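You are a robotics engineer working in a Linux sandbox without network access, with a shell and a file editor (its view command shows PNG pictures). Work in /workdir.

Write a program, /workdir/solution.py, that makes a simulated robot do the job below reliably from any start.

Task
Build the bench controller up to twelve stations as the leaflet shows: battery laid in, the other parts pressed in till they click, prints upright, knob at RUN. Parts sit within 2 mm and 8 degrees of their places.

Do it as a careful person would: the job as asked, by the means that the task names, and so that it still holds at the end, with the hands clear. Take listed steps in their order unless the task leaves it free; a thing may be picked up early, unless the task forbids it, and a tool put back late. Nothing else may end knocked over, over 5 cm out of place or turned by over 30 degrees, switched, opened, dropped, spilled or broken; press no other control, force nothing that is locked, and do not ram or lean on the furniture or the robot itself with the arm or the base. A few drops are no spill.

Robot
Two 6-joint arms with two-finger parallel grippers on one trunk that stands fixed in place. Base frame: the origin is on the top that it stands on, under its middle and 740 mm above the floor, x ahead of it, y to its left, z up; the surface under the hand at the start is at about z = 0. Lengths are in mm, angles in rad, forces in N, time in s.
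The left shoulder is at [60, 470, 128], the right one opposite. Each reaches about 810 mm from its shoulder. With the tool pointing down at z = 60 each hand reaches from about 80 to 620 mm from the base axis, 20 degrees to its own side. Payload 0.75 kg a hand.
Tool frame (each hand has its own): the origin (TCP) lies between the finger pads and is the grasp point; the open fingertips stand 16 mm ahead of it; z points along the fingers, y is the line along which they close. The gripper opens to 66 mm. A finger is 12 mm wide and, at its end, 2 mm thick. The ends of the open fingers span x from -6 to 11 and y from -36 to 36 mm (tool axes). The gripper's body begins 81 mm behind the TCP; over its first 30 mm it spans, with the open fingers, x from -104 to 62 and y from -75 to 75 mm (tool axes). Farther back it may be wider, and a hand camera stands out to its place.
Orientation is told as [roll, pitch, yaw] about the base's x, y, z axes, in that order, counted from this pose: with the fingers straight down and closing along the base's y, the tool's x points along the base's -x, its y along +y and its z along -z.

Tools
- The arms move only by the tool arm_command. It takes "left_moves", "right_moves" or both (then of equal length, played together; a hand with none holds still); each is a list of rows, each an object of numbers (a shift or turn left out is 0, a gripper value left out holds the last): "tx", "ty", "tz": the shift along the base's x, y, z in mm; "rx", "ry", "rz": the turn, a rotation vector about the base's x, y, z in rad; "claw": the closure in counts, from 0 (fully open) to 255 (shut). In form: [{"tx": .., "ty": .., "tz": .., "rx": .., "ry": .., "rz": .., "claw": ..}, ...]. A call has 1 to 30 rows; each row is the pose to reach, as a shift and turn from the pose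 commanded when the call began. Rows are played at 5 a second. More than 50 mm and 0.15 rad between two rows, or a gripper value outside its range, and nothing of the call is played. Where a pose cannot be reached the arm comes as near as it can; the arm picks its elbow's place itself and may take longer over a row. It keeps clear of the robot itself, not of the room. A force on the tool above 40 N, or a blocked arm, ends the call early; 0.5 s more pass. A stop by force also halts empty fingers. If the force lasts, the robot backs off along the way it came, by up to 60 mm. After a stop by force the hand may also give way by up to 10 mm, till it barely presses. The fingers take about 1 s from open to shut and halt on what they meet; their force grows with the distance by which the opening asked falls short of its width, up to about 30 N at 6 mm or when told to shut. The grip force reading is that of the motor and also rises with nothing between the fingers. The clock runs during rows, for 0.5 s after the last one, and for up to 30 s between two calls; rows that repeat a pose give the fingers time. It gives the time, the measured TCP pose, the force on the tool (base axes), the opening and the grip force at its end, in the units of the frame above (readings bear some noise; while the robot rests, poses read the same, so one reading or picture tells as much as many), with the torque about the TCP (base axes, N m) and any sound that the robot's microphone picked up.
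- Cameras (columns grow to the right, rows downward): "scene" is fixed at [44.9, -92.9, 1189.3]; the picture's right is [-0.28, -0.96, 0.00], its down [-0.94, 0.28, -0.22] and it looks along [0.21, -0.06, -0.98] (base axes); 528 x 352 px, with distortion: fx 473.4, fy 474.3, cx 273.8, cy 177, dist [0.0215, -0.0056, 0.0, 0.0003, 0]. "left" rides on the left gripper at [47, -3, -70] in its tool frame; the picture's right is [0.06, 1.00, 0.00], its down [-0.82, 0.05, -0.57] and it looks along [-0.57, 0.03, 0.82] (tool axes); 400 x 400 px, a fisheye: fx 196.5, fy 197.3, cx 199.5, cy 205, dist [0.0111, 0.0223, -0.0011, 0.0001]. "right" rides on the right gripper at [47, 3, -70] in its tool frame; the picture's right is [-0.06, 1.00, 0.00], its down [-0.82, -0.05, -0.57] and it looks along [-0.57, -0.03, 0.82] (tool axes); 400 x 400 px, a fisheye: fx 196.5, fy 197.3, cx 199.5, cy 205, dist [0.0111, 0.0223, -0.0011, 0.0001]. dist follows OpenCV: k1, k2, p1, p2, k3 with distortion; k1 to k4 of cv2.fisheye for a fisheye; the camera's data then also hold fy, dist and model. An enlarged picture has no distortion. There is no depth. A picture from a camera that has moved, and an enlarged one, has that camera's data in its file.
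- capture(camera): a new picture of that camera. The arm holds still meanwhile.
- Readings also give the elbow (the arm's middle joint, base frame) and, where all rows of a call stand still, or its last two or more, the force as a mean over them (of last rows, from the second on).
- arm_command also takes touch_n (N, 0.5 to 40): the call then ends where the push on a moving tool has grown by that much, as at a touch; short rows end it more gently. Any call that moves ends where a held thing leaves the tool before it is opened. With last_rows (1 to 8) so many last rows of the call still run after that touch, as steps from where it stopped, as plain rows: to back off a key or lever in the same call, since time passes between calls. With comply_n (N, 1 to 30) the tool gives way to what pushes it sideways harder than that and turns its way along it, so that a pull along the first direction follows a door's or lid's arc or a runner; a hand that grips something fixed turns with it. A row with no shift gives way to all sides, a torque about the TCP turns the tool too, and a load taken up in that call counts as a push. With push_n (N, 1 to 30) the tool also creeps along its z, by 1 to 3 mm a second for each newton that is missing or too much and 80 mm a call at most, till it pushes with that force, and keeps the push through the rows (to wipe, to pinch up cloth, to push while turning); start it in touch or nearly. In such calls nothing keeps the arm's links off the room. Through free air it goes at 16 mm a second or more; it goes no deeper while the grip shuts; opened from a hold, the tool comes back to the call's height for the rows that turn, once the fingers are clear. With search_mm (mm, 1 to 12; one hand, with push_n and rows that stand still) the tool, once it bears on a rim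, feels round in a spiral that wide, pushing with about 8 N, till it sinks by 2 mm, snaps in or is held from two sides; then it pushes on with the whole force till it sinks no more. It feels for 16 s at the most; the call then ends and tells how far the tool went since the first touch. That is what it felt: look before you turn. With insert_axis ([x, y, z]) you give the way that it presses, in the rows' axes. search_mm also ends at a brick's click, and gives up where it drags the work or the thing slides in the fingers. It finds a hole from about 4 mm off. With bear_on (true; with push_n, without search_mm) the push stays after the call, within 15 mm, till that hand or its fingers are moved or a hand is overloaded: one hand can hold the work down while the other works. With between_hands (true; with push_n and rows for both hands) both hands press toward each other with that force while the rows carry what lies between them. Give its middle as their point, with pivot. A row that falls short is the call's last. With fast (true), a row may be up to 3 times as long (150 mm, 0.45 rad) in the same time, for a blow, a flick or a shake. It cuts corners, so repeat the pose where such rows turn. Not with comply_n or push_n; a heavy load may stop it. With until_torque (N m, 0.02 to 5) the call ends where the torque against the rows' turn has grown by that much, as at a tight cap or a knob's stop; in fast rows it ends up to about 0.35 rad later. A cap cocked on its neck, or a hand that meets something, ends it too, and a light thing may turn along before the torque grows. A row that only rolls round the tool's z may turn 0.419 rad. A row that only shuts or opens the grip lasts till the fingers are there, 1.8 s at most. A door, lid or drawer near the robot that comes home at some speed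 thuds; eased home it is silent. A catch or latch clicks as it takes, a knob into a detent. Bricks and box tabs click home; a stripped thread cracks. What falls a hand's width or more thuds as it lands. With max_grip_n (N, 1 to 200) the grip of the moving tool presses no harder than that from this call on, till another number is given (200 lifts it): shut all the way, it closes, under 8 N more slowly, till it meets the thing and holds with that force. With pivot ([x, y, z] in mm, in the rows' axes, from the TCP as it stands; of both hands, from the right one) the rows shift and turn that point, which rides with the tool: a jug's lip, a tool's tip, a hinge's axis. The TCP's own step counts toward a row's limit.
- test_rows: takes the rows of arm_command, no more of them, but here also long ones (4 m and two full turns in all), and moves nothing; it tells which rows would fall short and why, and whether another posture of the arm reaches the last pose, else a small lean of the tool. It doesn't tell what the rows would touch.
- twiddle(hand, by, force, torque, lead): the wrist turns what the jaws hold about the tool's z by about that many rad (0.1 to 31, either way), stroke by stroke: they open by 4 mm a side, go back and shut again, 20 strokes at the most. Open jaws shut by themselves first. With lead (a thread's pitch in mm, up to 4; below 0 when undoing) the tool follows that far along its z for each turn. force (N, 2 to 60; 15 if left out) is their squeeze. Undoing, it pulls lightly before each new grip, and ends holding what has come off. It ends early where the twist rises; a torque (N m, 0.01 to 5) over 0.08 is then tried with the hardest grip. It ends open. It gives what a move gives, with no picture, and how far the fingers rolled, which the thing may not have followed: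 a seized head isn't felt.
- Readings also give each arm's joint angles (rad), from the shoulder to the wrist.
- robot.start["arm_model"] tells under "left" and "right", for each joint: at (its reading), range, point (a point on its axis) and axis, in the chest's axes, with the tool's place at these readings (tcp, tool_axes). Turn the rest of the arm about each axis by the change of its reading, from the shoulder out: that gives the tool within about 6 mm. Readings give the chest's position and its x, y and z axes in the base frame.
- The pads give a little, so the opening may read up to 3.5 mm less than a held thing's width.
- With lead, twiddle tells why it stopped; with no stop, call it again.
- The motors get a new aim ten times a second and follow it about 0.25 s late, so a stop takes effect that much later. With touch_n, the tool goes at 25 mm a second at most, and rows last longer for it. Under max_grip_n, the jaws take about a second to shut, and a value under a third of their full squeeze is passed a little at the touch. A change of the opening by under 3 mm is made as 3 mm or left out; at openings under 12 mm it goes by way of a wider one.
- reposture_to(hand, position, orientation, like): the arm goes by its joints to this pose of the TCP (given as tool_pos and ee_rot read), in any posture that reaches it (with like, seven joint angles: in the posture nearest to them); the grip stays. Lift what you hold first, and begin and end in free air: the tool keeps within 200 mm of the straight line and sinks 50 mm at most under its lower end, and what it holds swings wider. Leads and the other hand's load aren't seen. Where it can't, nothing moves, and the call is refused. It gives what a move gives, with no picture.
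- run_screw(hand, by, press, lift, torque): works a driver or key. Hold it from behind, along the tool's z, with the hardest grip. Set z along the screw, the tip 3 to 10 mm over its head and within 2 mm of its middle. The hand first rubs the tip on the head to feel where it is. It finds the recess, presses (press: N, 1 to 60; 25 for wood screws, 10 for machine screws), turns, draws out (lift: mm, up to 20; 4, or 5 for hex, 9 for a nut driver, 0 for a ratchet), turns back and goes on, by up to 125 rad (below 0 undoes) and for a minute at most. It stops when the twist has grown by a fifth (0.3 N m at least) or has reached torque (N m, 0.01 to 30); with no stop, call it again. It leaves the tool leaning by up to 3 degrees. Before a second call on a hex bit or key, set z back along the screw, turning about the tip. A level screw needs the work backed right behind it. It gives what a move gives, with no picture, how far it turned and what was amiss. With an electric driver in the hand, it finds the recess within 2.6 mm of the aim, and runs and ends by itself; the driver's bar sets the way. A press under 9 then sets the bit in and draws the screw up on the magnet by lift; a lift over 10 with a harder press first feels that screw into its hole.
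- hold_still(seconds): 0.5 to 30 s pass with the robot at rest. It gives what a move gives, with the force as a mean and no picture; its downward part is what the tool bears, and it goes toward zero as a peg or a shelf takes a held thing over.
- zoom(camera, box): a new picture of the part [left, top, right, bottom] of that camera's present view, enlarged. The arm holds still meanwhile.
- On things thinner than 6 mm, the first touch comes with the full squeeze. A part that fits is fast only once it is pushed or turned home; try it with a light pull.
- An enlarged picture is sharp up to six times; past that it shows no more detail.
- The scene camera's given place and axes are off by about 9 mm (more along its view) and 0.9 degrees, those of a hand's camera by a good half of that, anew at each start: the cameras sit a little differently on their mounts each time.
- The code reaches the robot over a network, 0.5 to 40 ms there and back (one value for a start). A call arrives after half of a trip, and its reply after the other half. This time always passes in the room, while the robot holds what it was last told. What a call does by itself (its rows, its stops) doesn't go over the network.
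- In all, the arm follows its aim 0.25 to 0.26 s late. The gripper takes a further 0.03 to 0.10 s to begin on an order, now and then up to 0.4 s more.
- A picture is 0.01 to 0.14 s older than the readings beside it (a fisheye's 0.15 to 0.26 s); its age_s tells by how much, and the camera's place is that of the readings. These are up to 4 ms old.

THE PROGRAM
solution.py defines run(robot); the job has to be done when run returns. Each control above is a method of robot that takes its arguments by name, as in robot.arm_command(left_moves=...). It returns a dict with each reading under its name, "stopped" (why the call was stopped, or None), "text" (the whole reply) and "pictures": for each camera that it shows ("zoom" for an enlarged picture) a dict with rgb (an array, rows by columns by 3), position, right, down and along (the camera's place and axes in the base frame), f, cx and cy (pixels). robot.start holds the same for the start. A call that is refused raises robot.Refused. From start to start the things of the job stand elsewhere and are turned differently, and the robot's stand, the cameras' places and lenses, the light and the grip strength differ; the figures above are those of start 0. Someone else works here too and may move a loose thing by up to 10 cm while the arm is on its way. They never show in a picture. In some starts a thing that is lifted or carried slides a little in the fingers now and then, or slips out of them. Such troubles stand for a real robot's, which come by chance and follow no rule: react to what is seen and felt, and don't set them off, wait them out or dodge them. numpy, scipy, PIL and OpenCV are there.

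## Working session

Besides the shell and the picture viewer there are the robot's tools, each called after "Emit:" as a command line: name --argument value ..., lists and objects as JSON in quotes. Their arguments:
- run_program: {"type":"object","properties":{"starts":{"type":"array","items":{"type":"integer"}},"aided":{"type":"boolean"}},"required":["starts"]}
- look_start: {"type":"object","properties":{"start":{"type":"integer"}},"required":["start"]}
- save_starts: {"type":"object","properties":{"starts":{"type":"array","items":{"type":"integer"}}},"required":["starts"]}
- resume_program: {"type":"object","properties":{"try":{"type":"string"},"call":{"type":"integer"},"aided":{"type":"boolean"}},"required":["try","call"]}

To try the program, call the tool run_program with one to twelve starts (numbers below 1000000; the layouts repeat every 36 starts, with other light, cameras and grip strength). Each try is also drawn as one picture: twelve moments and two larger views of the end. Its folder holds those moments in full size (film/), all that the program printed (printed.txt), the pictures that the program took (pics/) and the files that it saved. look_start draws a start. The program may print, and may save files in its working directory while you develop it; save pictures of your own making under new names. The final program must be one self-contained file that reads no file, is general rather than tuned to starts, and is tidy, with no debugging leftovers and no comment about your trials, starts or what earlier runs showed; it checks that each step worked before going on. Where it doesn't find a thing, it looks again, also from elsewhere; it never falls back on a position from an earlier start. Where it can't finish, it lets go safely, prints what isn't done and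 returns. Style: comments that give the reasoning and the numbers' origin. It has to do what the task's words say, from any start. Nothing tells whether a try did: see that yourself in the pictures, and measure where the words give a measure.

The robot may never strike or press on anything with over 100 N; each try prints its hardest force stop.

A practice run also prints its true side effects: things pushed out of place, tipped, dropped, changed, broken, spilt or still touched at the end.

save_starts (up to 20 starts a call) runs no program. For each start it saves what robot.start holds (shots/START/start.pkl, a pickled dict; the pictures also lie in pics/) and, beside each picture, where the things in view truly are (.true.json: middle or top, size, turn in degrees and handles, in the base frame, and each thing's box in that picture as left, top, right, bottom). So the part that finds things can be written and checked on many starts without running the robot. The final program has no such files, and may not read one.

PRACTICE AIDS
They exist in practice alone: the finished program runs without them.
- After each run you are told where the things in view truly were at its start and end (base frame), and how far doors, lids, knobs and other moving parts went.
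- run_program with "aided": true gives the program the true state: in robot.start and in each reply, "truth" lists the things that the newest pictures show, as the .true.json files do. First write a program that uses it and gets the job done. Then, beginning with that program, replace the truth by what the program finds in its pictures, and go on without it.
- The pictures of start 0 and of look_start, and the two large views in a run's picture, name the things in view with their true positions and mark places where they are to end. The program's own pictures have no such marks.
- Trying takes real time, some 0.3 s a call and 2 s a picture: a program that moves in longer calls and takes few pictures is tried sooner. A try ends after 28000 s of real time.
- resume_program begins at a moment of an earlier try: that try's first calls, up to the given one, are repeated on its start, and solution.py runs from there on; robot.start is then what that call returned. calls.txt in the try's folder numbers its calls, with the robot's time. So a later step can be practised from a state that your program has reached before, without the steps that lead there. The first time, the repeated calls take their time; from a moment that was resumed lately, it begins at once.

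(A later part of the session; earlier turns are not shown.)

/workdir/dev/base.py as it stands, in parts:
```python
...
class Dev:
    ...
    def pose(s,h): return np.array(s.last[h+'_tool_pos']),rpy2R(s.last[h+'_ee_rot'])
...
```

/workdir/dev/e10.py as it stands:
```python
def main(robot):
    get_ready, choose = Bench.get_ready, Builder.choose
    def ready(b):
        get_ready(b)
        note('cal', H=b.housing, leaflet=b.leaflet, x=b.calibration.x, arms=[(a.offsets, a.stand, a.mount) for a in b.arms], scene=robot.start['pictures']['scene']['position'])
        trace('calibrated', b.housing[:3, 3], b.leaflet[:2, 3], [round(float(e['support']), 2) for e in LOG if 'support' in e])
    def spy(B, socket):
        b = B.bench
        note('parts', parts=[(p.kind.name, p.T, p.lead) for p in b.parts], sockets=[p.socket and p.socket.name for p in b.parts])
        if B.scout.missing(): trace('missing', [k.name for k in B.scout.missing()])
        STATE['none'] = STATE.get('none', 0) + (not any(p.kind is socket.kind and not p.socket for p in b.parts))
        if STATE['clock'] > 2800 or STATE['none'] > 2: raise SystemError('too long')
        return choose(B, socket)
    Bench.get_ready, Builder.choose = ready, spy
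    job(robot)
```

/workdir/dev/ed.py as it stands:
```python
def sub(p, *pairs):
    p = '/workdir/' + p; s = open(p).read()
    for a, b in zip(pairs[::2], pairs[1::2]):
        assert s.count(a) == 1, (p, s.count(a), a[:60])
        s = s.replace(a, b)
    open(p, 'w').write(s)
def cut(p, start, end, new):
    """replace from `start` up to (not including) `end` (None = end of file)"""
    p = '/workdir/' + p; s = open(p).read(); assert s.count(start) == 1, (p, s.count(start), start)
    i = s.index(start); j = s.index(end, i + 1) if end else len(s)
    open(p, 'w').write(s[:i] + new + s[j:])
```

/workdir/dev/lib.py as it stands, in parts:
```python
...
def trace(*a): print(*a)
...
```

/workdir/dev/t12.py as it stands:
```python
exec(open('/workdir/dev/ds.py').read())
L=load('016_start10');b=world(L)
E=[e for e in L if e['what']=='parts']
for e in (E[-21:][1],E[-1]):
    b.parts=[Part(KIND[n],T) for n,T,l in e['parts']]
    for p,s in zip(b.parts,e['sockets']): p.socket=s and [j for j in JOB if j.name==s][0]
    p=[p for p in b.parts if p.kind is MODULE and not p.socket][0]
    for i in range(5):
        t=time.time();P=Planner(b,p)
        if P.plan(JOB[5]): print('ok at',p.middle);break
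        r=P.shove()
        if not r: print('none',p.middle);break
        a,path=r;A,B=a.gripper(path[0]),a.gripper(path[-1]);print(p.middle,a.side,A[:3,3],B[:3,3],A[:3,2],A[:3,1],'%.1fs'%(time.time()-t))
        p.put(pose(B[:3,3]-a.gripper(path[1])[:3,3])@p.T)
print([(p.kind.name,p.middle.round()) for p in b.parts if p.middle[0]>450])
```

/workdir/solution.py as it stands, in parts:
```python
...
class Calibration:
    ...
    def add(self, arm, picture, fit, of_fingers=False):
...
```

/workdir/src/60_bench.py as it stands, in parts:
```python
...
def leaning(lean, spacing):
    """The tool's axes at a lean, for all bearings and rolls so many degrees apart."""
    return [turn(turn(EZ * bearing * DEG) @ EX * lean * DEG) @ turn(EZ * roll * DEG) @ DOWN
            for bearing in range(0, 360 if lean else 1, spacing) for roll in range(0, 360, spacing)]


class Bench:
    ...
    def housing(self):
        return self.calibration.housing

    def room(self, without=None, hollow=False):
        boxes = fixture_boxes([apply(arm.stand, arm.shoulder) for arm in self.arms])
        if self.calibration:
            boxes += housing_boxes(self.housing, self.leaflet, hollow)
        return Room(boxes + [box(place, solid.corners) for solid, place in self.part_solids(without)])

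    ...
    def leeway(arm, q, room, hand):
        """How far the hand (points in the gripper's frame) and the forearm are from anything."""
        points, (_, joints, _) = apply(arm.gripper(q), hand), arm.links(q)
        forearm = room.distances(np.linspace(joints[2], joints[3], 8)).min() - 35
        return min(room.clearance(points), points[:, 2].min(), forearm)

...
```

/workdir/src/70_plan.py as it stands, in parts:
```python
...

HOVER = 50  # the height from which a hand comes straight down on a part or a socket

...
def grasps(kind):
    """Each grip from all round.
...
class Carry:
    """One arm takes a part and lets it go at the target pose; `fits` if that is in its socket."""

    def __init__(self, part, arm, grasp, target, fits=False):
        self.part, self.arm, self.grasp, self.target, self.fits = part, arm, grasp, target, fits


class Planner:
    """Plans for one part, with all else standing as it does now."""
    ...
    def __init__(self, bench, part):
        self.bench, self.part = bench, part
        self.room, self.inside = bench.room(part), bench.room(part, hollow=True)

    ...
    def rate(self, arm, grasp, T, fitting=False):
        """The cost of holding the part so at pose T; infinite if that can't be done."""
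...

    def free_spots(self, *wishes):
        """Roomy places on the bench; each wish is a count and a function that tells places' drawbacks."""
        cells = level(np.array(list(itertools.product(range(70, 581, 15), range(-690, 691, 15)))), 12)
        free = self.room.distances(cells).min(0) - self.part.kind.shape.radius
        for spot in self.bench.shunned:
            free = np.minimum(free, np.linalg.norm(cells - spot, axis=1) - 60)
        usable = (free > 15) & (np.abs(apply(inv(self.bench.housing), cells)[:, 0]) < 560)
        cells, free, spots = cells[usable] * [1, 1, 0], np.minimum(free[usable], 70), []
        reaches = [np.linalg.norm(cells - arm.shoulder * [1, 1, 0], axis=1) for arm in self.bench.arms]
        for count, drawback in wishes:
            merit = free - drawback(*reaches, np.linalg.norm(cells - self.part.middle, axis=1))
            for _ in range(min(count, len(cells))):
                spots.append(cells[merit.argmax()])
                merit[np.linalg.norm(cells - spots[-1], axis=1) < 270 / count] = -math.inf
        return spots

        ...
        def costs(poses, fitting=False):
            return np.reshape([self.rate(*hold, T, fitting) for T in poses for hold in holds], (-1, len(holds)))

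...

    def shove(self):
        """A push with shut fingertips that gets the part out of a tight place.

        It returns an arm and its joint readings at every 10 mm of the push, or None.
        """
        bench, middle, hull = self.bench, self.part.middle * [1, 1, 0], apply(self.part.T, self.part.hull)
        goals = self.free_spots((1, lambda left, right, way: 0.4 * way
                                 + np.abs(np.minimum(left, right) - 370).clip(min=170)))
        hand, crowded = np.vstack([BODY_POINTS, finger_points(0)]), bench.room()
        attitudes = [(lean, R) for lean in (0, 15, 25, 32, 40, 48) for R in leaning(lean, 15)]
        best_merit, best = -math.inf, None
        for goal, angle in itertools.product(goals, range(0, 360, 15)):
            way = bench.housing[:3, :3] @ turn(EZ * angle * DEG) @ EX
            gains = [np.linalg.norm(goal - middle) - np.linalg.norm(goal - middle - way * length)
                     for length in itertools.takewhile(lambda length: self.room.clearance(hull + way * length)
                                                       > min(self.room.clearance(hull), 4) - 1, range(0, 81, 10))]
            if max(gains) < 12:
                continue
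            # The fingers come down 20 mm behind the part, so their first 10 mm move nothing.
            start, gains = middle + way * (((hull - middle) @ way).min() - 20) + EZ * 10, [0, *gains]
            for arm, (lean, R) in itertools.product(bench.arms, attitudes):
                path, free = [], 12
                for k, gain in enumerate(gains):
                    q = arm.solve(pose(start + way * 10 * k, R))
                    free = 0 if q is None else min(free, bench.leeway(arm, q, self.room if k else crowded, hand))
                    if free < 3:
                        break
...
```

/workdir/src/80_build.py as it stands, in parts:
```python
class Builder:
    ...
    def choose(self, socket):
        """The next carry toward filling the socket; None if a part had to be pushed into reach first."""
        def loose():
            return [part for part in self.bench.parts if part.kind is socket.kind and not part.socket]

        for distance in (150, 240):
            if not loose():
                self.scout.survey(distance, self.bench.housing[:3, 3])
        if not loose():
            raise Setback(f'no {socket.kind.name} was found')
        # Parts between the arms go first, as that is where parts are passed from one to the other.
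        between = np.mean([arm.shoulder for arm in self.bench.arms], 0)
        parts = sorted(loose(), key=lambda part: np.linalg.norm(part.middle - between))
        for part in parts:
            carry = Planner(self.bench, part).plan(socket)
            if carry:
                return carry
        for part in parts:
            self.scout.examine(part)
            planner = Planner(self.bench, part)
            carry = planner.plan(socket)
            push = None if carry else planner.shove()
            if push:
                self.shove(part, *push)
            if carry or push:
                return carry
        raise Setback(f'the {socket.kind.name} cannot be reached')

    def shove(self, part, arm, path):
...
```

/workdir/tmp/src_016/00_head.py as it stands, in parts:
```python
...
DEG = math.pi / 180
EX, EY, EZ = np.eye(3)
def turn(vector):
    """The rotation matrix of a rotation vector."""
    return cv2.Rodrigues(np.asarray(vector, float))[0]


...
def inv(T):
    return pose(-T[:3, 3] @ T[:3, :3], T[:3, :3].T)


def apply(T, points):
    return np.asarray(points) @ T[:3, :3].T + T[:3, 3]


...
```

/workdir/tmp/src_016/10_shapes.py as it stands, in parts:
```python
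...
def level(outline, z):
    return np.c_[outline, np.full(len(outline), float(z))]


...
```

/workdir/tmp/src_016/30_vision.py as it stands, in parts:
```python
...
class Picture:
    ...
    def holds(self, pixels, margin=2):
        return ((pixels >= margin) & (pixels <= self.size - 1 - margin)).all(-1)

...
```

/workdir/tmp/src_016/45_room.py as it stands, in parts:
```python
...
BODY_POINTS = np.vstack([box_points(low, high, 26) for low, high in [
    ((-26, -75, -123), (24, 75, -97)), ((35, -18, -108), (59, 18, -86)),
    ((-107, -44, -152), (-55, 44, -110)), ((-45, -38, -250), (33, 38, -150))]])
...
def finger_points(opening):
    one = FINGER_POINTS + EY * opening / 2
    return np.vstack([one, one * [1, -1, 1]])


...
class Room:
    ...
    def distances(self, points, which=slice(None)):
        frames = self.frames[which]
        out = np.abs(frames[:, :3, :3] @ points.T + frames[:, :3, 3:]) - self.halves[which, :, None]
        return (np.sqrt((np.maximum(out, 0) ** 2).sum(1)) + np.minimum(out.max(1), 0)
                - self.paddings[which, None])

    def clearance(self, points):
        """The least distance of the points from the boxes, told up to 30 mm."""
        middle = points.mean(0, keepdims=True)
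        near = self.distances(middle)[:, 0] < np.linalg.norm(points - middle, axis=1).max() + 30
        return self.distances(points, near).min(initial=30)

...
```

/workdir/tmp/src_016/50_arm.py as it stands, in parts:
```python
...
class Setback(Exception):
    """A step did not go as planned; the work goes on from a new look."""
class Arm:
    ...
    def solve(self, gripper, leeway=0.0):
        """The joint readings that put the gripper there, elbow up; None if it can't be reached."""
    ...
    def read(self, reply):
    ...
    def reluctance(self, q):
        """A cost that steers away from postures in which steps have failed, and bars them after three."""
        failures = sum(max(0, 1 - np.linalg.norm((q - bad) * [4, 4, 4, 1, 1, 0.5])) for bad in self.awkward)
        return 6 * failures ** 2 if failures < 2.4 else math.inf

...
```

```bash
cd /workdir && export OMP_NUM_THREADS=1 && python - <<'EOF'
exec(open('dev/ed.py').read())
cut('src/70_plan.py','    def shove(self):','            if max(gains) < 12:','''    def way_out(self):
        """A function that tells for places how far (mm) the part has to slide to lie handy and in the open."""
        cells = level(np.mgrid[0:700:10, -800:800:10].reshape(2, -1).T, 12)
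        free, radius = self.room.distances(cells).min(0), self.part.kind.shape.radius
        reach = np.min([np.linalg.norm((cells - arm.shoulder)[:, :2], axis=1) for arm in self.bench.arms], 0)
        field = np.where((free > radius + 15) & (np.abs(reach - 390) < 170), 0, 1e4).reshape(70, 160)
        toll = np.interp(free / radius, [0.2, 0.5, 1], [200, 15, 10]).reshape(70, 160)  # narrows count longer
        for _ in range(60):
            field = np.minimum(field, ndimage.minimum_filter(field, 3) + toll)
        return lambda places: ndimage.map_coordinates(field, (places[:, :2] / 10 + [0, 80]).T, order=1, mode='nearest')

    def shove(self):
        """A push with shut fingertips that gets the part out of a tight place.

        It returns an arm and its joint readings at every 10 mm of the push, or None.
        """
        bench, middle, hull = self.bench, self.part.middle * [1, 1, 0], apply(self.part.T, self.part.hull)
        hand, crowded, way_out = np.vstack([BODY_POINTS, finger_points(0)]), bench.room(), self.way_out()
        attitudes = [(lean, R) for lean in (0, 15, 25, 32, 40, 48) for R in leaning(lean, 15)]
        best_merit, best, tightest = -math.inf, None, min(self.room.clearance(hull), 4) - 1
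        for angle in range(0, 360, 15):
            way = bench.housing[:3, :3] @ turn(EZ * angle * DEG) @ EX
            shifts = itertools.takewhile(lambda shift: self.room.clearance(hull + shift) > tightest,
                                         np.outer(range(0, 81, 10), way))
            gains = way_out(middle[None]) - way_out(middle + list(shifts))
''')
EOF
python dev/t12.py
```

```text
[512.82   9.1   11.06] right [513.34 -38.11  10.02] [512.9    1.89  10.  ] [-0.    0.42 -0.91] [-0.   -0.91 -0.42] 2.3s
[512.49  39.1   11.05] left [513.01  -8.11  10.02] [512.57  31.88  10.  ] [-0.   -0.42 -0.91] [-0.   -0.91  0.42] 2.5s
none [512.16  69.1   11.04]
[494.95   6.81  11.06] right [495.42 -35.58  10.02] [494.98   4.41  10.  ] [-0.14  0.51 -0.85] [-0.04 -0.86 -0.51] 7.2s
none [494.62  36.81  11.04]
[('cap', array([518., 171.,   8.])), ('cover', array([ 516., -403.,    9.])), ('battery', array([ 471., -375.,   13.])), ('battery', array([ 473., -330.,   13.])), ('green block', array([ 493., -252.,    9.])), ('module', array([495.,  37.,  11.])), ('sensor link', array([535.,  95.,   9.]))]
```

```bash
cd /workdir && export OMP_NUM_THREADS=1 && python - <<'EOF'
exec(open('dev/ed.py').read())
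cut('src/70_plan.py','    def free_spots(self','    def way_out','''    def costs(self, poses, fitting=False):
        """The cost of each hold (columns) at each pose (rows)."""
        return np.reshape([self.rate(*hold, T, fitting) for T in poses for hold in self.holds], (-1, len(self.holds)))

    def free_spots(self, shared):
        """Roomy places on the bench: two that are handy for each arm, and so many that both reach."""
        cells = level(np.mgrid[70:581:15, -690:691:15].reshape(2, -1).T, 12)
        free = self.room.distances(cells).min(0) - self.part.kind.shape.radius
        for spot in self.bench.shunned:
            free = np.minimum(free, np.linalg.norm(cells - spot, axis=1) - 60)
        usable = (free > 15) & (np.abs(apply(inv(self.bench.housing), cells)[:, 0]) < 560)
        cells, spots = cells[usable] * [1, 1, 0], []
        appeal = np.minimum(free[usable], 70) - 0.02 * np.linalg.norm(cells - self.part.middle, axis=1)
        left, right = (np.linalg.norm((cells - arm.shoulder)[:, :2], axis=1) for arm in self.bench.arms)
        for count, drawback in ((shared, 0.5 * np.maximum(left, right)),
                                (2, 0.3 * np.abs(left - HANDY)), (2, 0.3 * np.abs(right - HANDY))):
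            merit = appeal - drawback
            for _ in range(min(count, len(cells))):
                spots.append(cells[merit.argmax()])
                merit[np.linalg.norm(cells - spots[-1], axis=1) < 270 / count] = -math.inf
        return spots

    @staticmethod
    def stages(spots, rests):
        return [pose(spot, turn(EZ * yaw * DEG)) @ rest for spot in spots for rest in rests for yaw in range(0, 360, 30)]

    def cheapest(self, total, targets, seats=0):
        """The carry with the least total cost, or None; the first so many targets are in the socket."""
        if math.isinf(total.min(initial=math.inf)):
            return None
        target, hold = np.unravel_index(total.argmin(), total.shape)
        trace('plan cost %.1f' % total.min())
        return Carry(self.part, *self.holds[hold], targets[target], fits=target < seats)

    def plan(self, socket):
        """The first carry on the cheapest way into the socket; None if there is no way."""
        kind, seat = self.part.kind, self.bench.housing @ socket.place
        seats = [seat @ pose(R=turn(EZ * yaw * DEG)) for yaw in range(0, 360 if kind.is_round else 1, 30)]
        take, fit = self.costs([self.part.T]), self.costs(seats, fitting=True)
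        if math.isinf(take.min()):
            return None
        spots, targets, put = self.free_spots(shared=5), seats, self.costs([])
        # More stopovers are weighed only while the best way so far is a poor one. A round part
        # would roll off if it were laid on its side.
        for rests, good_enough in (([], 5), (kind.rests[:1], 25), ([] if kind.is_round else kind.rests[1:], 0)):
            stages = self.stages(spots, rests)
            targets, put, onward = targets + stages, np.vstack([put, self.costs(stages)]), fit
            for _ in range(3):
                from_stage = (put + onward.min(0)).min(1, keepdims=True)
                onward = np.vstack([fit, put + self.REGRIP_COST + from_stage])
            if (take + onward).min() < good_enough:
                break
        return self.cheapest(take + onward, targets, len(seats))

    def set_aside(self):
        """A carry to any free spot, with the same side up as now; None if there is none."""
        rest = max(self.part.kind.rests, key=lambda rest: rest[2, :3] @ self.part.T[2, :3])
        stages = self.stages(self.free_spots(shared=2), [rest])
        return self.cheapest(self.costs([self.part.T]) + self.costs(stages), stages)

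''')
cut('src/70_plan.py','            # The fingers come down 20 mm',None,'''            # The fingers come down 18 mm behind the part, so their first 10 mm move nothing.
            behind, gains = middle + way * (((hull - middle) @ way).min() - 18) + EZ * 12, [0, *gains]
            for arm, (lean, R), aside in itertools.product(bench.arms, attitudes, (0, -9, 9)):
                path, free, start = [], 12, behind + np.array([-way[1], way[0], 0]) * aside
                for k, gain in enumerate(gains):
                    q = arm.solve(pose(start + way * 10 * k, R))
                    free = 0 if q is None else min(free, bench.leeway(arm, q, self.room if k else crowded, hand))
                    ease = 4 * free - 0.4 * lean - 3 * abs(aside)  # pushed off its middle, it mostly turns
                    if free < 2 or max(gains) + ease < best_merit:
                        break
                    path = [*path, q]
                    merit = gain + ease - 10 * arm.reluctance(path[0])
                    if gain > 12 and merit > best_merit:
                        best_merit, best = merit, (arm, path)
        return best
''')
sub('src/70_plan.py',"HOVER = 50 ","HANDY = 370  # how far from its shoulder's axis an arm can lean its hand all ways\nHOVER = 50 ",
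"np.abs(reach - 390) < 170","np.abs(reach - HANDY) < 190",
"        self.bench, self.part = bench, part\n","        self.bench, self.part, self.holds = bench, part, list(itertools.product(bench.arms, grasps(part.kind)))\n",
"target, fits=False):","target, fits):")
cut('src/80_build.py',"            push = None if carry","    def shove",'''            if carry:
                return carry
            push = planner.shove()
            if push:
                return self.shove(part, *push)
            for other in self.bench.parts:  # a neighbour may be in the way
                if other is not part and not other.socket and np.linalg.norm(other.middle - part.middle) < 110:
                    carry = Planner(self.bench, other).set_aside()
                    if carry:
                        return carry
        raise Setback(f'the {socket.kind.name} cannot be reached')

''')
EOF
python dev/t12.py
```

```text
[512.82   9.1   11.06] right [513.32 -36.11  12.02] [512.77  13.89  12.  ] [ 0.    0.53 -0.85] [-0.97  0.22  0.14] 6.4s
[512.38  49.1   11.05] left [524.3    6.48  12.02] [516.22  35.37  12.01] [-0.   -0.42 -0.91] [ 0.26 -0.88  0.41] 2.3s
none [506.99  68.36  11.04]
[494.95   6.81  11.06] right [495.39 -33.58  12.02] [494.96   6.41  12.  ] [-0.14  0.51 -0.85] [-0.04 -0.86 -0.51] 20.2s
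[494.62  36.81  11.04] left [504.06  -3.49  12.02] [503.08  86.51  11.98] [ 0.   -0.42 -0.91] [ 0.   -0.91  0.42] 21.7s
plan cost 15.0
ok at [493.74 116.81  11.01]
[('cap', array([518., 171.,   8.])), ('cover', array([ 516., -403.,    9.])), ('battery', array([ 471., -375.,   13.])), ('battery', array([ 473., -330.,   13.])), ('green block', array([ 493., -252.,    9.])), ('module', array([494., 117.,  11.])), ('sensor link', array([535.,  95.,   9.]))]
```

```bash
cd /workdir && cat src/*.py dev/harness.py dev/e10.py > solution.py && python -c "import solution" && cat > dev/names.py <<'EOF'
# crude undefined/unused-name check
import ast,builtins,sys,re
s=open(sys.argv[1]).read();t=ast.parse(s)
defs=set(dir(builtins));used=set();attrs=set();top=[]
for n in ast.walk(t):
    if isinstance(n,(ast.FunctionDef,ast.ClassDef)): defs.add(n.name);top.append(n.name)
    elif isinstance(n,ast.arg): defs.add(n.arg)
    elif isinstance(n,ast.alias): defs.add(n.asname or n.name);top.append(n.asname or n.name)
    elif isinstance(n,ast.ExceptHandler): defs.add(n.name)
    elif isinstance(n,ast.Name):
        if isinstance(n.ctx,ast.Store): defs.add(n.id);top.append(n.id)
        else: used.add(n.id)
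    elif isinstance(n,ast.Attribute):
        if isinstance(n.ctx,ast.Store): top.append(n.attr)
        else: attrs.add(n.attr)
print('undefined',used-defs);print('unused',sorted(set(top)-used-attrs));print('longest',max(map(len,s.split('\n'))),'lines',s.count('\n'))
EOF
cat src/*.py > tmp/all.py; python dev/names.py tmp/all.py
```

```text
undefined {'trace', 'note'}
unused ['_', 'least_squares', 'run']
longest 384 lines 2015
```

Emit:
run_program --starts '[3,7,9,10,11,13,16,17]' --aided true

```text
start 3: the program ran to its end; ended at 1338 s after 980 calls; force stops 0; side effects: none; picture: runs/017_start3/film.png
truly, at the start (base frame, mm): backup battery middle [371.0, 459.0, 9.0], turned -79.0 degrees; two-station module middle [468.0, 326.0, 11.0], turned 34.0 degrees; two-station module middle [220.0, 456.0, 11.0], turned -102.0 degrees; two-station module middle [380.0, 398.0, 11.0], turned -175.0 degrees; two-station module middle [128.0, 208.0, 11.0], turned -88.0 degrees; two-station module middle [237.0, 538.0, 11.0], turned 151.0 degrees; two-station module middle [313.0, 559.0, 11.0], turned -60.0 degrees; green terminal block middle [233.0, -354.0, 10.0], turned 144.0 degrees; green terminal block middle [208.0, -269.0, 10.0], turned -178.0 degrees; green terminal block middle [76.0, -295.0, 10.0], turned 53.0 degrees; green terminal block middle [216.0, -187.0, 10.0], turned 134.0 degrees; green terminal block middle [306.0, -405.0, 10.0], turned 61.0 degrees; green terminal block middle [298.0, -131.0, 10.0], turned 133.0 degrees; white terminal block middle [138.0, -75.0, 10.0], turned 135.0 degrees; blue fuse carrier middle [179.0, 361.0, 8.0], turned -42.0 degrees; orange sensor link middle [145.0, 285.0, 9.0], turned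 -47.0 degrees
truly, at the end (base frame, mm): backup battery middle [371.0, 210.0, 77.0], turned -90.0 degrees; two-station module middle [269.0, 66.0, 62.0], turned -90.0 degrees; two-station module middle [269.0, -24.0, 62.0], turned -90.0 degrees; two-station module middle [269.0, 96.0, 62.0], turned -90.0 degrees; two-station module middle [269.0, 126.0, 62.0], turned -89.0 degrees; two-station module middle [269.0, 36.0, 62.0], turned -90.0 degrees; two-station module middle [269.0, 6.0, 62.0], turned -89.0 degrees; green terminal block middle [222.0, 6.0, 68.0], turned -90.0 degrees; green terminal block middle [222.0, 36.0, 68.0], turned -89.0 degrees; green terminal block middle [222.0, 126.0, 68.0], turned -90.0 degrees; green terminal block middle [222.0, -24.0, 68.0], turned -91.0 degrees; green terminal block middle [222.0, 96.0, 68.0], turned -90.0 degrees; white terminal block middle [222.0, 156.0, 68.0], turned -90.0 degrees; blue fuse carrier middle [269.0, 156.0, 57.0], turned -90.0 degrees; orange sensor link middle [308.0, 210.0, 77.0], turned -90.0 degrees; red blanking cap middle [261.0, 210.0, 77.0], turned -53.0 degrees
All parts are fitted.

start 7: the program ran to its end; ended at 1466 s after 1164 calls; force stops 2, the hardest at 40 N; side effects: none; picture: runs/017_start7/film.png
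truly, at the start (base frame, mm): backup battery middle [579.0, 485.0, 9.0], turned -72.0 degrees; two-station module middle [225.0, 378.0, 11.0], turned 88.0 degrees; two-station module middle [121.0, 132.0, 11.0], turned -130.0 degrees; two-station module middle [450.0, 370.0, 11.0], turned -107.0 degrees; two-station module middle [224.0, 600.0, 11.0], turned 22.0 degrees; two-station module middle [524.0, 292.0, 11.0], turned -180.0 degrees; two-station module middle [285.0, 705.0, 11.0], turned 43.0 degrees; green terminal block middle [273.0, -167.0, 10.0], turned 112.0 degrees; green terminal block middle [160.0, -50.0, 10.0], turned 48.0 degrees; green terminal block middle [387.0, -47.0, 10.0], turned 114.0 degrees; green terminal block middle [172.0, 36.0, 10.0], turned 169.0 degrees; green terminal block middle [539.0, -50.0, 10.0], turned -134.0 degrees; green terminal block middle [313.0, -249.0, 10.0], turned -7.0 degrees; white terminal block middle [189.0, -225.0, 10.0], turned 159.0 degrees; blue fuse carrier middle [303.0, 411.0, 8.0], turned -108.0 degrees; orange sensor link middle [487.0, 435.0, 9.0], turned -122.0 degrees
truly, at the end (base frame, mm): backup battery middle [422.0, 260.0, 77.0], turned -90.0 degrees; two-station module middle [319.0, 146.0, 62.0], turned -90.0 degrees; two-station module middle [319.0, 176.0, 62.0], turned -90.0 degrees; two-station module middle [319.0, 116.0, 62.0], turned -90.0 degrees; two-station module middle [319.0, 56.0, 62.0], turned -90.0 degrees; two-station module middle [319.0, 86.0, 62.0], turned -90.0 degrees; two-station module middle [319.0, 26.0, 62.0], turned -90.0 degrees; green terminal block middle [272.0, 146.0, 68.0], turned -90.0 degrees; green terminal block middle [272.0, 26.0, 68.0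], turned -90.0 degrees; blue fuse carrier middle [319.0, 206.0, 57.0], turned -90.0 degrees; orange sensor link middle [358.0, 260.0, 77.0], turned -90.0 degrees; red blanking cap middle [311.0, 260.0, 77.0], turned -76.0 degrees; red blanking cap middle [269.0, 260.0, 77.0], turned 155.0 degrees; selector knob middle [413.0, 62.0, 88.0], turned -89.0 degrees; wiring cover middle [303.0, 111.0, 92.0], turned -90.0 degrees
At the bay 6: the module has slid in the fingers.
At the terminal 5: the green block has slid in the fingers.
At the battery: stopped in row 5 (left hand): the held thing left the tool.
At the battery: the battery has slipped from the fingers.
At the battery: the battery has slid in the fingers.
The cover is filled, but no click was heard.
All parts are fitted.

start 9: the program ran to its end; ended at 1390 s after 1063 calls; force stops 0; side effects: none; picture: runs/017_start9/film.png
truly, at the start (base frame, mm): backup battery middle [378.0, 253.0, 9.0], turned 19.0 degrees; two-station module middle [358.0, 380.0, 11.0], turned 166.0 degrees; two-station module middle [261.0, 344.0, 11.0], turned -46.0 degrees; two-station module middle [485.0, 485.0, 11.0], turned -94.0 degrees; two-station module middle [296.0, 599.0, 11.0], turned -32.0 degrees; two-station module middle [386.0, 495.0, 11.0], turned 18.0 degrees; two-station module middle [525.0, 138.0, 11.0], turned -6.0 degrees; green terminal block middle [141.0, 87.0, 10.0], turned -37.0 degrees; green terminal block middle [536.0, -144.0, 10.0], turned -106.0 degrees; green terminal block middle [305.0, -173.0, 10.0], turned 157.0 degrees; green terminal block middle [122.0, -171.0, 10.0], turned 118.0 degrees; green terminal block middle [165.0, -358.0, 10.0], turned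 -63.0 degrees; green terminal block middle [208.0, -399.0, 10.0], turned -13.0 degrees; white terminal block middle [599.0, -218.0, 10.0], turned -56.0 degrees; blue fuse carrier middle [579.0, 293.0, 8.0], turned 174.0 degrees; orange sensor link middle [442.0, 553.0, 9.0], turned 84.0 degrees
truly, at the end (base frame, mm): backup battery middle [422.0, 160.0, 77.0], turned -90.0 degrees; two-station module middle [319.0, 76.0, 62.0], turned -90.0 degrees; two-station module middle [319.0, 16.0, 62.0], turned -90.0 degrees; two-station module middle [319.0, -44.0, 62.0], turned -90.0 degrees; two-station module middle [319.0, -14.0, 62.0], turned -90.0 degrees; two-station module middle [319.0, 46.0, 62.0], turned -90.0 degrees; green terminal block middle [272.0, 76.0, 68.0], turned -91.0 degrees; blue fuse carrier middle [319.0, 106.0, 57.0], turned -89.0 degrees; orange sensor link middle [358.0, 160.0, 77.0], turned -91.0 degrees; red blanking cap middle [269.0, 160.0, 77.0], turned 87.0 degrees; red blanking cap middle [311.0, 160.0, 77.0], turned -108.0 degrees; selector knob middle [413.0, -38.0, 88.0], turned -91.0 degrees; wiring cover middle [303.0, 16.0, 91.0], turned -90.0 degrees
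At the terminal 6: the green block has slid in the fingers.
At the battery: the battery has slid in the fingers.
At the battery: the battery has slid in the fingers.
All parts are fitted.

start 10: the program ran to its end; ended at 1533 s after 1320 calls; force stops 0; side effects: none; picture: runs/017_start10/film.png
truly, at the start (base frame, mm): backup battery middle [382.0, 360.0, 9.0], turned -72.0 degrees; two-station module middle [374.0, 281.0, 11.0], turned 180.0 degrees; two-station module middle [384.0, 493.0, 11.0], turned -49.0 degrees; two-station module middle [110.0, 105.0, 11.0], turned -78.0 degrees; two-station module middle [455.0, 214.0, 11.0], turned -153.0 degrees; two-station module middle [321.0, 138.0, 11.0], turned 128.0 degrees; green terminal block middle [203.0, -435.0, 10.0], turned -171.0 degrees; green terminal block middle [248.0, -477.0, 10.0], turned -129.0 degrees; green terminal block middle [161.0, -125.0, 10.0], turned 118.0 degrees; green terminal block middle [487.0, -257.0, 10.0], turned -91.0 degrees; green terminal block middle [417.0, -399.0, 10.0], turned 150.0 degrees; green terminal block middle [313.0, -389.0, 10.0], turned 120.0 degrees; white terminal block middle [313.0, -266.0, 10.0], turned -22.0 degrees; blue fuse carrier middle [172.0, 290.0, 8.0], turned -169.0 degrees; orange sensor link middle [533.0, 88.0, 9.0], turned -165.0 degrees; red blanking cap middle [517.0, 164.0, 9.0], turned -75.0 degrees
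truly, at the end (base frame, mm): backup battery middle [421.0, 60.0, 77.0], turned -90.0 degrees; two-station module middle [319.0, -84.0, 62.0], turned -90.0 degrees; two-station module middle [319.0, -144.0, 62.0], turned -91.0 degrees; two-station module middle [319.0, -24.0, 62.0], turned -90.0 degrees; two-station module middle [319.0, -114.0, 62.0], turned -90.0 degrees; two-station module middle [319.0, -54.0, 62.0], turned -90.0 degrees; green terminal block middle [272.0, -24.0, 68.0], turned -90.0 degrees; green terminal block middle [272.0, -174.0, 68.0], turned -90.0 degrees; green terminal block middle [272.0, -84.0, 68.0], turned -92.0 degrees; blue fuse carrier middle [319.0, 6.0, 57.0], turned -90.0 degrees; orange sensor link middle [358.0, 60.0, 77.0], turned -90.0 degrees; red blanking cap middle [269.0, 60.0, 77.0], turned -136.0 degrees; red blanking cap middle [311.0, 60.0, 77.0], turned -83.0 degrees; selector knob middle [413.0, -138.0, 88.0], turned -89.0 degrees; wiring cover middle [303.0, -84.0, 91.0], turned -90.0 degrees
At the bay 3: the module has moved.
At the bay 3: the module is not where it was.
At the terminal 3: the green block has slid in the fingers.
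At the terminal 3: the green block has slid in the fingers.
All parts are fitted.

start 11: the program ran to its end; ended at 1501 s after 1228 calls; force stops 0; side effects: none; picture: runs/017_start11/film.png
truly, at the start (base frame, mm): backup battery middle [529.0, -163.0, 9.0], turned -52.0 degrees; two-station module middle [374.0, 242.0, 11.0], turned -66.0 degrees; two-station module middle [177.0, -80.0, 11.0], turned -175.0 degrees; two-station module middle [427.0, 113.0, 11.0], turned 47.0 degrees; two-station module middle [496.0, 212.0, 11.0], turned 100.0 degrees; two-station module middle [344.0, 110.0, 11.0], turned 21.0 degrees; two-station module middle [113.0, 88.0, 11.0], turned 72.0 degrees; green terminal block middle [166.0, -342.0, 10.0], turned 145.0 degrees; green terminal block middle [190.0, -560.0, 10.0], turned -128.0 degrees; green terminal block middle [144.0, -186.0, 10.0], turned -161.0 degrees; green terminal block middle [107.0, -231.0, 10.0], turned 144.0 degrees; green terminal block middle [291.0, -442.0, 10.0], turned -133.0 degrees; white terminal block middle [317.0, -536.0, 10.0], turned 146.0 degrees; blue fuse carrier middle [252.0, 71.0, 8.0], turned -28.0 degrees; orange sensor link middle [116.0, 204.0, 9.0], turned -19.0 degrees; red blanking cap middle [289.0, 260.0, 9.0], turned -125.0 degrees
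truly, at the end (base frame, mm): backup battery middle [422.0, -40.0, 77.0], turned -90.0 degrees; two-station module middle [319.0, -244.0, 62.0], turned -90.0 degrees; two-station module middle [319.0, -154.0, 62.0], turned -90.0 degrees; two-station module middle [319.0, -214.0, 62.0], turned -90.0 degrees; two-station module middle [319.0, -274.0, 62.0], turned -90.0 degrees; two-station module middle [319.0, -184.0, 62.0], turned -90.0 degrees; two-station module middle [319.0, -124.0, 62.0], turned -90.0 degrees; green terminal block middle [272.0, -184.0, 68.0], turned -91.0 degrees; green terminal block middle [272.0, -124.0, 68.0], turned -91.0 degrees; green terminal block middle [272.0, -154.0, 68.0], turned -91.0 degrees; green terminal block middle [272.0, -214.0, 68.0], turned -91.0 degrees; white terminal block middle [272.0, -94.0, 68.0], turned -90.0 degrees; blue fuse carrier middle [319.0, -94.0, 57.0], turned -90.0 degrees; orange sensor link middle [358.0, -40.0, 77.0], turned -90.0 degrees; red blanking cap middle [311.0, -40.0, 77.0], turned -164.0 degrees; red blanking cap middle [269.0, -40.0, 77.0], turned 138.0 degrees
At the bay 5: the module has slid in the fingers.
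At the terminal 1: the green block has slid in the fingers.
At the terminal 5: the green block has slid in the fingers.
At the fuse: the fuse carrier is not where it was.
At the cap 2: the left arm fell short.
At the cap 2: out of the left arm's reach.
At the cover: stopped in row 6 (right hand): the held thing left the tool.
At the cover: the cover has slipped from the fingers.
All parts are fitted.

start 13: the program ran to its end; ended at 1329 s after 1009 calls; force stops 0; side effects: none; picture: runs/017_start13/film.png
truly, at the start (base frame, mm): backup battery middle [434.0, 305.0, 9.0], turned 163.0 degrees; two-station module middle [128.0, 352.0, 11.0], turned 173.0 degrees; two-station module middle [165.0, 2.0, 11.0], turned -66.0 degrees; two-station module middle [237.0, 287.0, 11.0], turned -128.0 degrees; two-station module middle [98.0, 125.0, 11.0], turned 168.0 degrees; two-station module middle [351.0, 432.0, 11.0], turned -24.0 degrees; two-station module middle [645.0, 400.0, 11.0], turned 41.0 degrees; green terminal block middle [511.0, -85.0, 10.0], turned -36.0 degrees; green terminal block middle [216.0, -397.0, 10.0], turned -52.0 degrees; green terminal block middle [193.0, -234.0, 10.0], turned -171.0 degrees; green terminal block middle [64.0, -241.0, 10.0], turned 5.0 degrees; green terminal block middle [386.0, -169.0, 10.0], turned 43.0 degrees; green terminal block middle [101.0, -78.0, 10.0], turned -89.0 degrees; white terminal block middle [70.0, -289.0, 10.0], turned -27.0 degrees; blue fuse carrier middle [209.0, 360.0, 8.0], turned 42.0 degrees; orange sensor link middle [331.0, 232.0, 9.0], turned -22.0 degrees
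truly, at the end (base frame, mm): backup battery middle [422.0, 160.0, 77.0], turned -90.0 degrees; two-station module middle [319.0, -14.0, 62.0], turned -90.0 degrees; two-station module middle [319.0, -44.0, 62.0], turned -90.0 degrees; two-station module middle [319.0, 46.0, 62.0], turned -90.0 degrees; two-station module middle [319.0, 76.0, 62.0], turned -90.0 degrees; two-station module middle [319.0, 16.0, 62.0], turned -90.0 degrees; two-station module middle [319.0, -74.0, 62.0], turned -90.0 degrees; green terminal block middle [272.0, 16.0, 68.0], turned -90.0 degrees; green terminal block middle [272.0, 76.0, 68.0], turned -91.0 degrees; blue fuse carrier middle [319.0, 106.0, 57.0], turned -90.0 degrees; orange sensor link middle [358.0, 160.0, 77.0], turned -90.0 degrees; red blanking cap middle [311.0, 160.0, 77.0], turned -140.0 degrees; red blanking cap middle [269.0, 160.0, 77.0], turned -52.0 degrees; selector knob middle [413.0, -38.0, 88.0], turned -90.0 degrees; wiring cover middle [303.0, 16.0, 91.0], turned -90.0 degrees
All parts are fitted.

start 16: the program ran to its end; ended at 1411 s after 1160 calls; force stops 1, the hardest at 42 N; side effects: none; picture: runs/017_start16/film.png
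truly, at the start (base frame, mm): backup battery middle [341.0, 84.0, 9.0], turned 19.0 degrees; two-station module middle [334.0, 342.0, 11.0], turned -49.0 degrees; two-station module middle [84.0, 201.0, 11.0], turned 78.0 degrees; two-station module middle [237.0, 252.0, 11.0], turned -92.0 degrees; two-station module middle [171.0, 369.0, 11.0], turned -111.0 degrees; two-station module middle [55.0, 117.0, 11.0], turned -64.0 degrees; two-station module middle [492.0, 55.0, 11.0], turned 59.0 degrees; green terminal block middle [190.0, -97.0, 10.0], turned 173.0 degrees; green terminal block middle [193.0, -633.0, 10.0], turned -83.0 degrees; green terminal block middle [533.0, -298.0, 10.0], turned -1.0 degrees; green terminal block middle [397.0, -383.0, 10.0], turned -39.0 degrees; green terminal block middle [126.0, -349.0, 10.0], turned 120.0 degrees; green terminal block middle [208.0, -379.0, 10.0], turned -27.0 degrees; white terminal block middle [285.0, -617.0, 10.0], turned 136.0 degrees; blue fuse carrier middle [419.0, 280.0, 8.0], turned 149.0 degrees; orange sensor link middle [253.0, 137.0, 9.0], turned -80.0 degrees
truly, at the end (base frame, mm): backup battery middle [421.0, -40.0, 77.0], turned -90.0 degrees; two-station module middle [319.0, -274.0, 62.0], turned -90.0 degrees; two-station module middle [319.0, -154.0, 62.0], turned -90.0 degrees; two-station module middle [319.0, -184.0, 62.0], turned -90.0 degrees; two-station module middle [319.0, -214.0, 62.0], turned -90.0 degrees; two-station module middle [319.0, -124.0, 62.0], turned -90.0 degrees; two-station module middle [319.0, -244.0, 62.0], turned -90.0 degrees; green terminal block middle [272.0, -124.0, 68.0], turned -90.0 degrees; green terminal block middle [272.0, -154.0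, 68.0], turned -90.0 degrees; green terminal block middle [272.0, -184.0, 68.0], turned -91.0 degrees; blue fuse carrier middle [319.0, -94.0, 57.0], turned -90.0 degrees; orange sensor link middle [358.0, -40.0, 77.0], turned -90.0 degrees; red blanking cap middle [269.0, -40.0, 77.0], turned -61.0 degrees; red blanking cap middle [311.0, -40.0, 77.0], turned -88.0 degrees; selector knob middle [413.0, -238.0, 88.0], turned -90.0 degrees; wiring cover middle [303.0, -183.0, 91.0], turned -90.0 degrees
At the terminal 4: the green block has slid in the fingers.
At the terminal 4: the green block did not go in.
At the cap 2: out of the right arm's reach.
At the knob: the knob has slid in the fingers.
All parts are fitted.

start 17: the program ran to its end; ended at 1278 s after 1146 calls; force stops 0; side effects: none; picture: runs/017_start17/film.png
truly, at the start (base frame, mm): backup battery middle [439.0, 379.0, 9.0], turned 81.0 degrees; two-station module middle [579.0, 422.0, 11.0], turned 149.0 degrees; two-station module middle [415.0, 264.0, 11.0], turned -110.0 degrees; two-station module middle [154.0, 255.0, 11.0], turned -14.0 degrees; two-station module middle [262.0, 301.0, 11.0], turned 79.0 degrees; two-station module middle [44.0, 272.0, 11.0], turned 101.0 degrees; two-station module middle [536.0, 152.0, 11.0], turned 123.0 degrees; green terminal block middle [204.0, -271.0, 10.0], turned -151.0 degrees; green terminal block middle [311.0, -156.0, 10.0], turned -178.0 degrees; green terminal block middle [187.0, -391.0, 10.0], turned 143.0 degrees; green terminal block middle [534.0, -73.0, 10.0], turned -20.0 degrees; green terminal block middle [170.0, 97.0, 10.0], turned -56.0 degrees; green terminal block middle [146.0, 15.0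, 10.0], turned 6.0 degrees; white terminal block middle [178.0, -29.0, 10.0], turned 66.0 degrees; blue fuse carrier middle [226.0, 517.0, 8.0], turned 68.0 degrees; orange sensor link middle [239.0, 356.0, 9.0], turned 137.0 degrees
truly, at the end (base frame, mm): backup battery middle [439.0, 379.0, 9.0], turned 81.0 degrees; two-station module middle [276.0, -65.0, 80.0], turned -97.0 degrees; two-station module middle [319.0, -14.0, 62.0], turned -90.0 degrees; two-station module middle [319.0, 76.0, 62.0], turned -90.0 degrees; two-station module middle [319.0, 16.0, 62.0], turned -90.0 degrees; two-station module middle [319.0, 46.0, 62.0], turned -90.0 degrees; two-station module middle [319.0, -44.0, 62.0], turned -90.0 degrees; green terminal block middle [204.0, -271.0, 10.0], turned -151.0 degrees; green terminal block middle [311.0, -156.0, 10.0], turned -178.0 degrees; green terminal block middle [187.0, -391.0, 10.0], turned 143.0 degrees; green terminal block middle [534.0, -73.0, 10.0], turned -20.0 degrees; green terminal block middle [170.0, 97.0, 10.0], turned -56.0 degrees; green terminal block middle [146.0, 15.0, 10.0], turned 6.0 degrees; white terminal block middle [178.0, -29.0, 10.0], turned 66.0 degrees; blue fuse carrier middle [226.0, 517.0, 8.0], turned 68.0 degrees; orange sensor link middle [239.0, 356.0, 9.0], turned 137.0 degrees
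At the bay 6: stopped in row 4 (left hand): the held thing left the tool.
At the bay 6: the module has slipped from the fingers.
At the bay 6: stopped in row 11 (right hand): the held thing left the tool.
At the bay 6: the module has slipped from the fingers.
At the bay 6: no module was found.
At the bay 6: no module was found.
Traceback (most recent call last):
  File "solution.py", line 2050, in run
    try: main(Spy(robot))
         ~~~~^^^^^^^^^^^^
  File "solution.py", line 2068, in main
    job(robot)
    ~~~^^^^^^^
  File "solution.py", line 2010, in run
    builder.build()
    ~~~~~~~~~~~~~^^
  File "solution.py", line 1762, in build
    self.carry = carry = self.choose(socket)
                         ~~~~~~~~~~~^^^^^^^^
  File "solution.py", line 2065, in spy
    if STATE['clock'] > 2800 or STATE['none'] > 2: raise SystemError('too long')
                                                   ^^^^^^^^^^^^^^^^^^^^^^^^^^^^^
SystemError: too long
```

```bash
cd /workdir; grep -A60 "CARRY cover" runs/017_start7/trace.txt | cut -c1-130 | head -44; echo; grep -B4 "SETBACK cap" runs/017_start1[16]/trace.txt | cut -c28-230; echo;  grep -B26 "did not go in" runs/017_start16/trace.txt | cut -c1-130
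```

```text
1091 1382.8 CARRY cover right w 12 [ 481.1 -213.9    8.6] -> [303.1 118.5  80. ] tilts [26, 26] lead 398
1098 1394.5 pre 0.85 [-0.2  0.2  0.1  0.  -0.1 -0.1] miss [ 3.   4.1 19.6] 29.0
1102 1398.7 shut 11.2 32.7 [-0.8  0.  -0.5]
1104 1399.7 learn 0.82 [-1.6 -0.5  0.4  0.1 -0.   0.1]
1110 1412.0 held 0.87 shift 0.00
1111 1412.0 socket 0.89 79 [-0.   0.1 -0.1  0.  -0.   0. ]
1112 1413.0 near [ 0.6 -0.4  7.3 -0.2 -0.2 -0.3]
1113 1414.3 press 0 [-1.2  0.   6.4  0.5 -0.2  0.1] [2.7, 6.3, -0.1]
1114 1415.1 press 6 [-0.6 -1.1  5.5  0.2 -0.  -0. ] [5.3, 8.4, 4.1]
1115 1415.8 press 12 [-0.4 -4.5  2.2 -0.3  0.   0.1] [6.9, 14.0, 9.9]
1116 1416.5 press 18 [-0.5 -5.   2.2 -0.4  0.1  0.2] [5.2, 8.6, 13.2]
1117 1417.3 press 24 [-0.7 -6.4  2.2 -0.6  0.1  0. ] [8.2, 17.4, 19.7]
1118 1418.0 press 30 [-0.6 -7.3  1.9 -0.7  0.3  0.1] [6.6, 13.5, 24.6]
1119 1419.1    > stopped in row 1 (right hand): the force on the tool passed its limit at 40 N (the readings are from after the st
1124 1424.0 DONE cover  0.71 [ 0.3  0.3  0.2 -1.1 -3.2 -0.4]
1130 1430.3 press 0 [ 0.9  2.7  7.8  0.9 -0.2 -0. ] [2.6, 4.0, 13.6]
1131 1431.0 press 6 [ 0.8  2.6  7.9  1.2 -0.2 -0.1] [6.3, 8.5, 19.0]
1132 1431.8 press 12 [ 0.7  2.7  7.8  1.2 -0.3  0.1] [2.2, 3.3, 18.2]
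1134 1434.2 POKED 
1144 1443.6 press 0 [ 1.4  2.   8.   0.8 -0.3 -0.2] [-0.5, -2.4, 12.3]
1145 1444.4 press 6 [ 1.3  2.   7.9  0.8 -0.4  0.2] [-2.2, -5.9, 13.8]
1146 1445.1 press 12 [ 1.3  1.9  7.8  0.8 -0.4  0.2] [5.4, 10.9, 27.1]
1148 1447.6 POKED 
1158 1456.7 press 0 [-0.6  1.8  7.9  0.7  0.1 -0.1] [-2.2, -3.3, 13.6]
1159 1457.4 press 6 [-0.6  2.   7.9  0.9  0.  -0.1] [-2.5, -1.9, 16.9]
1160 1458.2 press 12 [-0.6  2.   7.8  1.  -0.1 -0. ] [4.0, 11.5, 27.5]
1162 1460.8 POKED 
1164 1466.1 cpu 119.69937106600001

1095 1343.3 pre 0.85 [-0.1  0.3  0.  -0.   0.  -9.7] miss [-0.7  2.5 20.3] 42.1
1100 1348.4 shut 22.1 29.9 [-0.5  0.   0.8]
1102 1349.4 learn 0.75 [-0.7 -0.   1.1  0.1  0.  -0.5]
1105 1356.8    > left hand out of reach, approached as far as the arm can: row 1 (row 1: the arm is stretched; short by 10.0 mm and 0.122 rad)
1105 1356.8 SETBACK cap 2 the left arm fell short
1109 1365.5 put [-2.   2.2  0.2  0.6  0.2 -0.2] -1.0
1113 1369.5 plan cost 2.6
1113 1369.5 CARRY cap 2 left w 24 [586.3 133.2   8.5] -> [270.5 -38.6  68. ] tilts [13, 13] lead 90
1119 1375.3 pre 0.84 [-0.2  0.1  0.  -0.   0.  10.8] miss [-0.9  0.4 24.6] 42.1
1119 1375.3 SETBACK cap 2 out of the left arm's reach

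1035 1246.9 DONE cap 1 snap 0.81 [-0.2  0.3 -1.5  0.4  0.6  0.1]
1035 1246.9 plan cost 6.9
1035 1246.9 CARRY cap 2 right w 24 [555.  -68.    8.5] -> [273.  -34.2  68. ] tilts [26, 26] lead 47
1042 1265.5 pre 0.92 [-0.1  0.3 -0.  -0.  -0.   3.7] miss [ 0.3 -4.6 18.6] 42.1
1042 1265.5 SETBACK cap 2 out of the right arm's reach

 683  855.7 shut 14.9 28.3 [ 1.2  0.  -0.7]
 685  856.8 learn 0.72 [-0.6 -0.1 -0.3  0.   0.  -0.7]
 690  863.6 held 0.93 shift 0.00
 691  863.6 socket 0.78 87 [ 0.3  0.2 -0.1 -0.  -0.1 -0. ]
 699  870.2 near [-0.4 -0.4 10.5 -0.2 -0.2 -0.2]
 700  871.8 press 0 [ 0.2  0.8  4.   0.3 -0.2 -0.2] [-1.2, -1.4, 10.3]
 701  872.5 press 6 [ 0.2  0.8  4.   0.3 -0.2 -0.2] [-0.1, -1.2, 18.7]
 702  873.2 press 12 [ 0.4  0.1  3.2  0.4 -0.2 -0.1] [-2.0, -2.8, 20.0]
 703  873.9 press 18 [ 0.3 -0.4  2.7  0.3 -0.2 -0.1] [-1.2, -0.5, 26.5]
 704  874.6 press 24 [-0.  -0.6  2.4  0.3 -0.1  0. ] [-3.5, -2.8, 29.7]
 705  875.5 press 30 [-0.3 -0.7  2.3  0.4  0.   0.3] [-2.1, -1.1, 39.5]
 709  878.3 held 0.91 shift 0.29
 710  878.3 socket 0.79 89 [ 0.3  0.4 -0.1 -0.  -0.1 -0. ]
 713  881.2 near [ 0.5  0.5 10.8  0.1  0.1 -0.1]
 714  882.7 press 0 [ 0.7  0.4  3.3  0.1 -0.2 -0. ] [-0.3, -2.0, 12.7]
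 715  883.4 press 6 [ 0.7  0.3  3.2  0.1 -0.2  0.1] [-1.1, -2.5, 19.2]
 716  884.1 press 12 [ 0.6  0.4  3.3  0.2 -0.2  0.1] [-2.5, -4.0, 24.1]
 717  884.9 press 18 [ 0.6  0.3  3.2  0.2 -0.2  0.1] [0.1, -1.5, 35.4]
 721  887.7 held 0.95 shift 0.29
 722  887.7 socket 0.79 84 [ 0.2  0.2 -0.2 -0.1 -0.1 -0. ]
 724  889.8 near [-0.6  0.3  9.7 -0.  -0.1 -0.1]
 725  891.3 press 0 [ 0.  -0.   2.9 -0.1 -0.1  0.2] [-0.7, -1.1, 13.7]
 726  892.1 press 6 [ 0.  -0.3  2.7 -0.  -0.1  0.4] [-1.0, -1.2, 13.7]
 727  892.8 press 12 [ 0.1 -0.4  2.6  0.1  0.1  0.2] [-2.9, -1.0, 23.3]
 728  893.5 press 18 [-0.  -0.5  2.4  0.1  0.1  0.2] [-1.2, -1.3, 26.9]
 729  894.2 press 24 [-0.1 -0.5  2.4  0.2  0.1  0.2] [-2.4, -4.1, 36.9]
 730  895.0 SETBACK terminal 4 the green block did not go in
```

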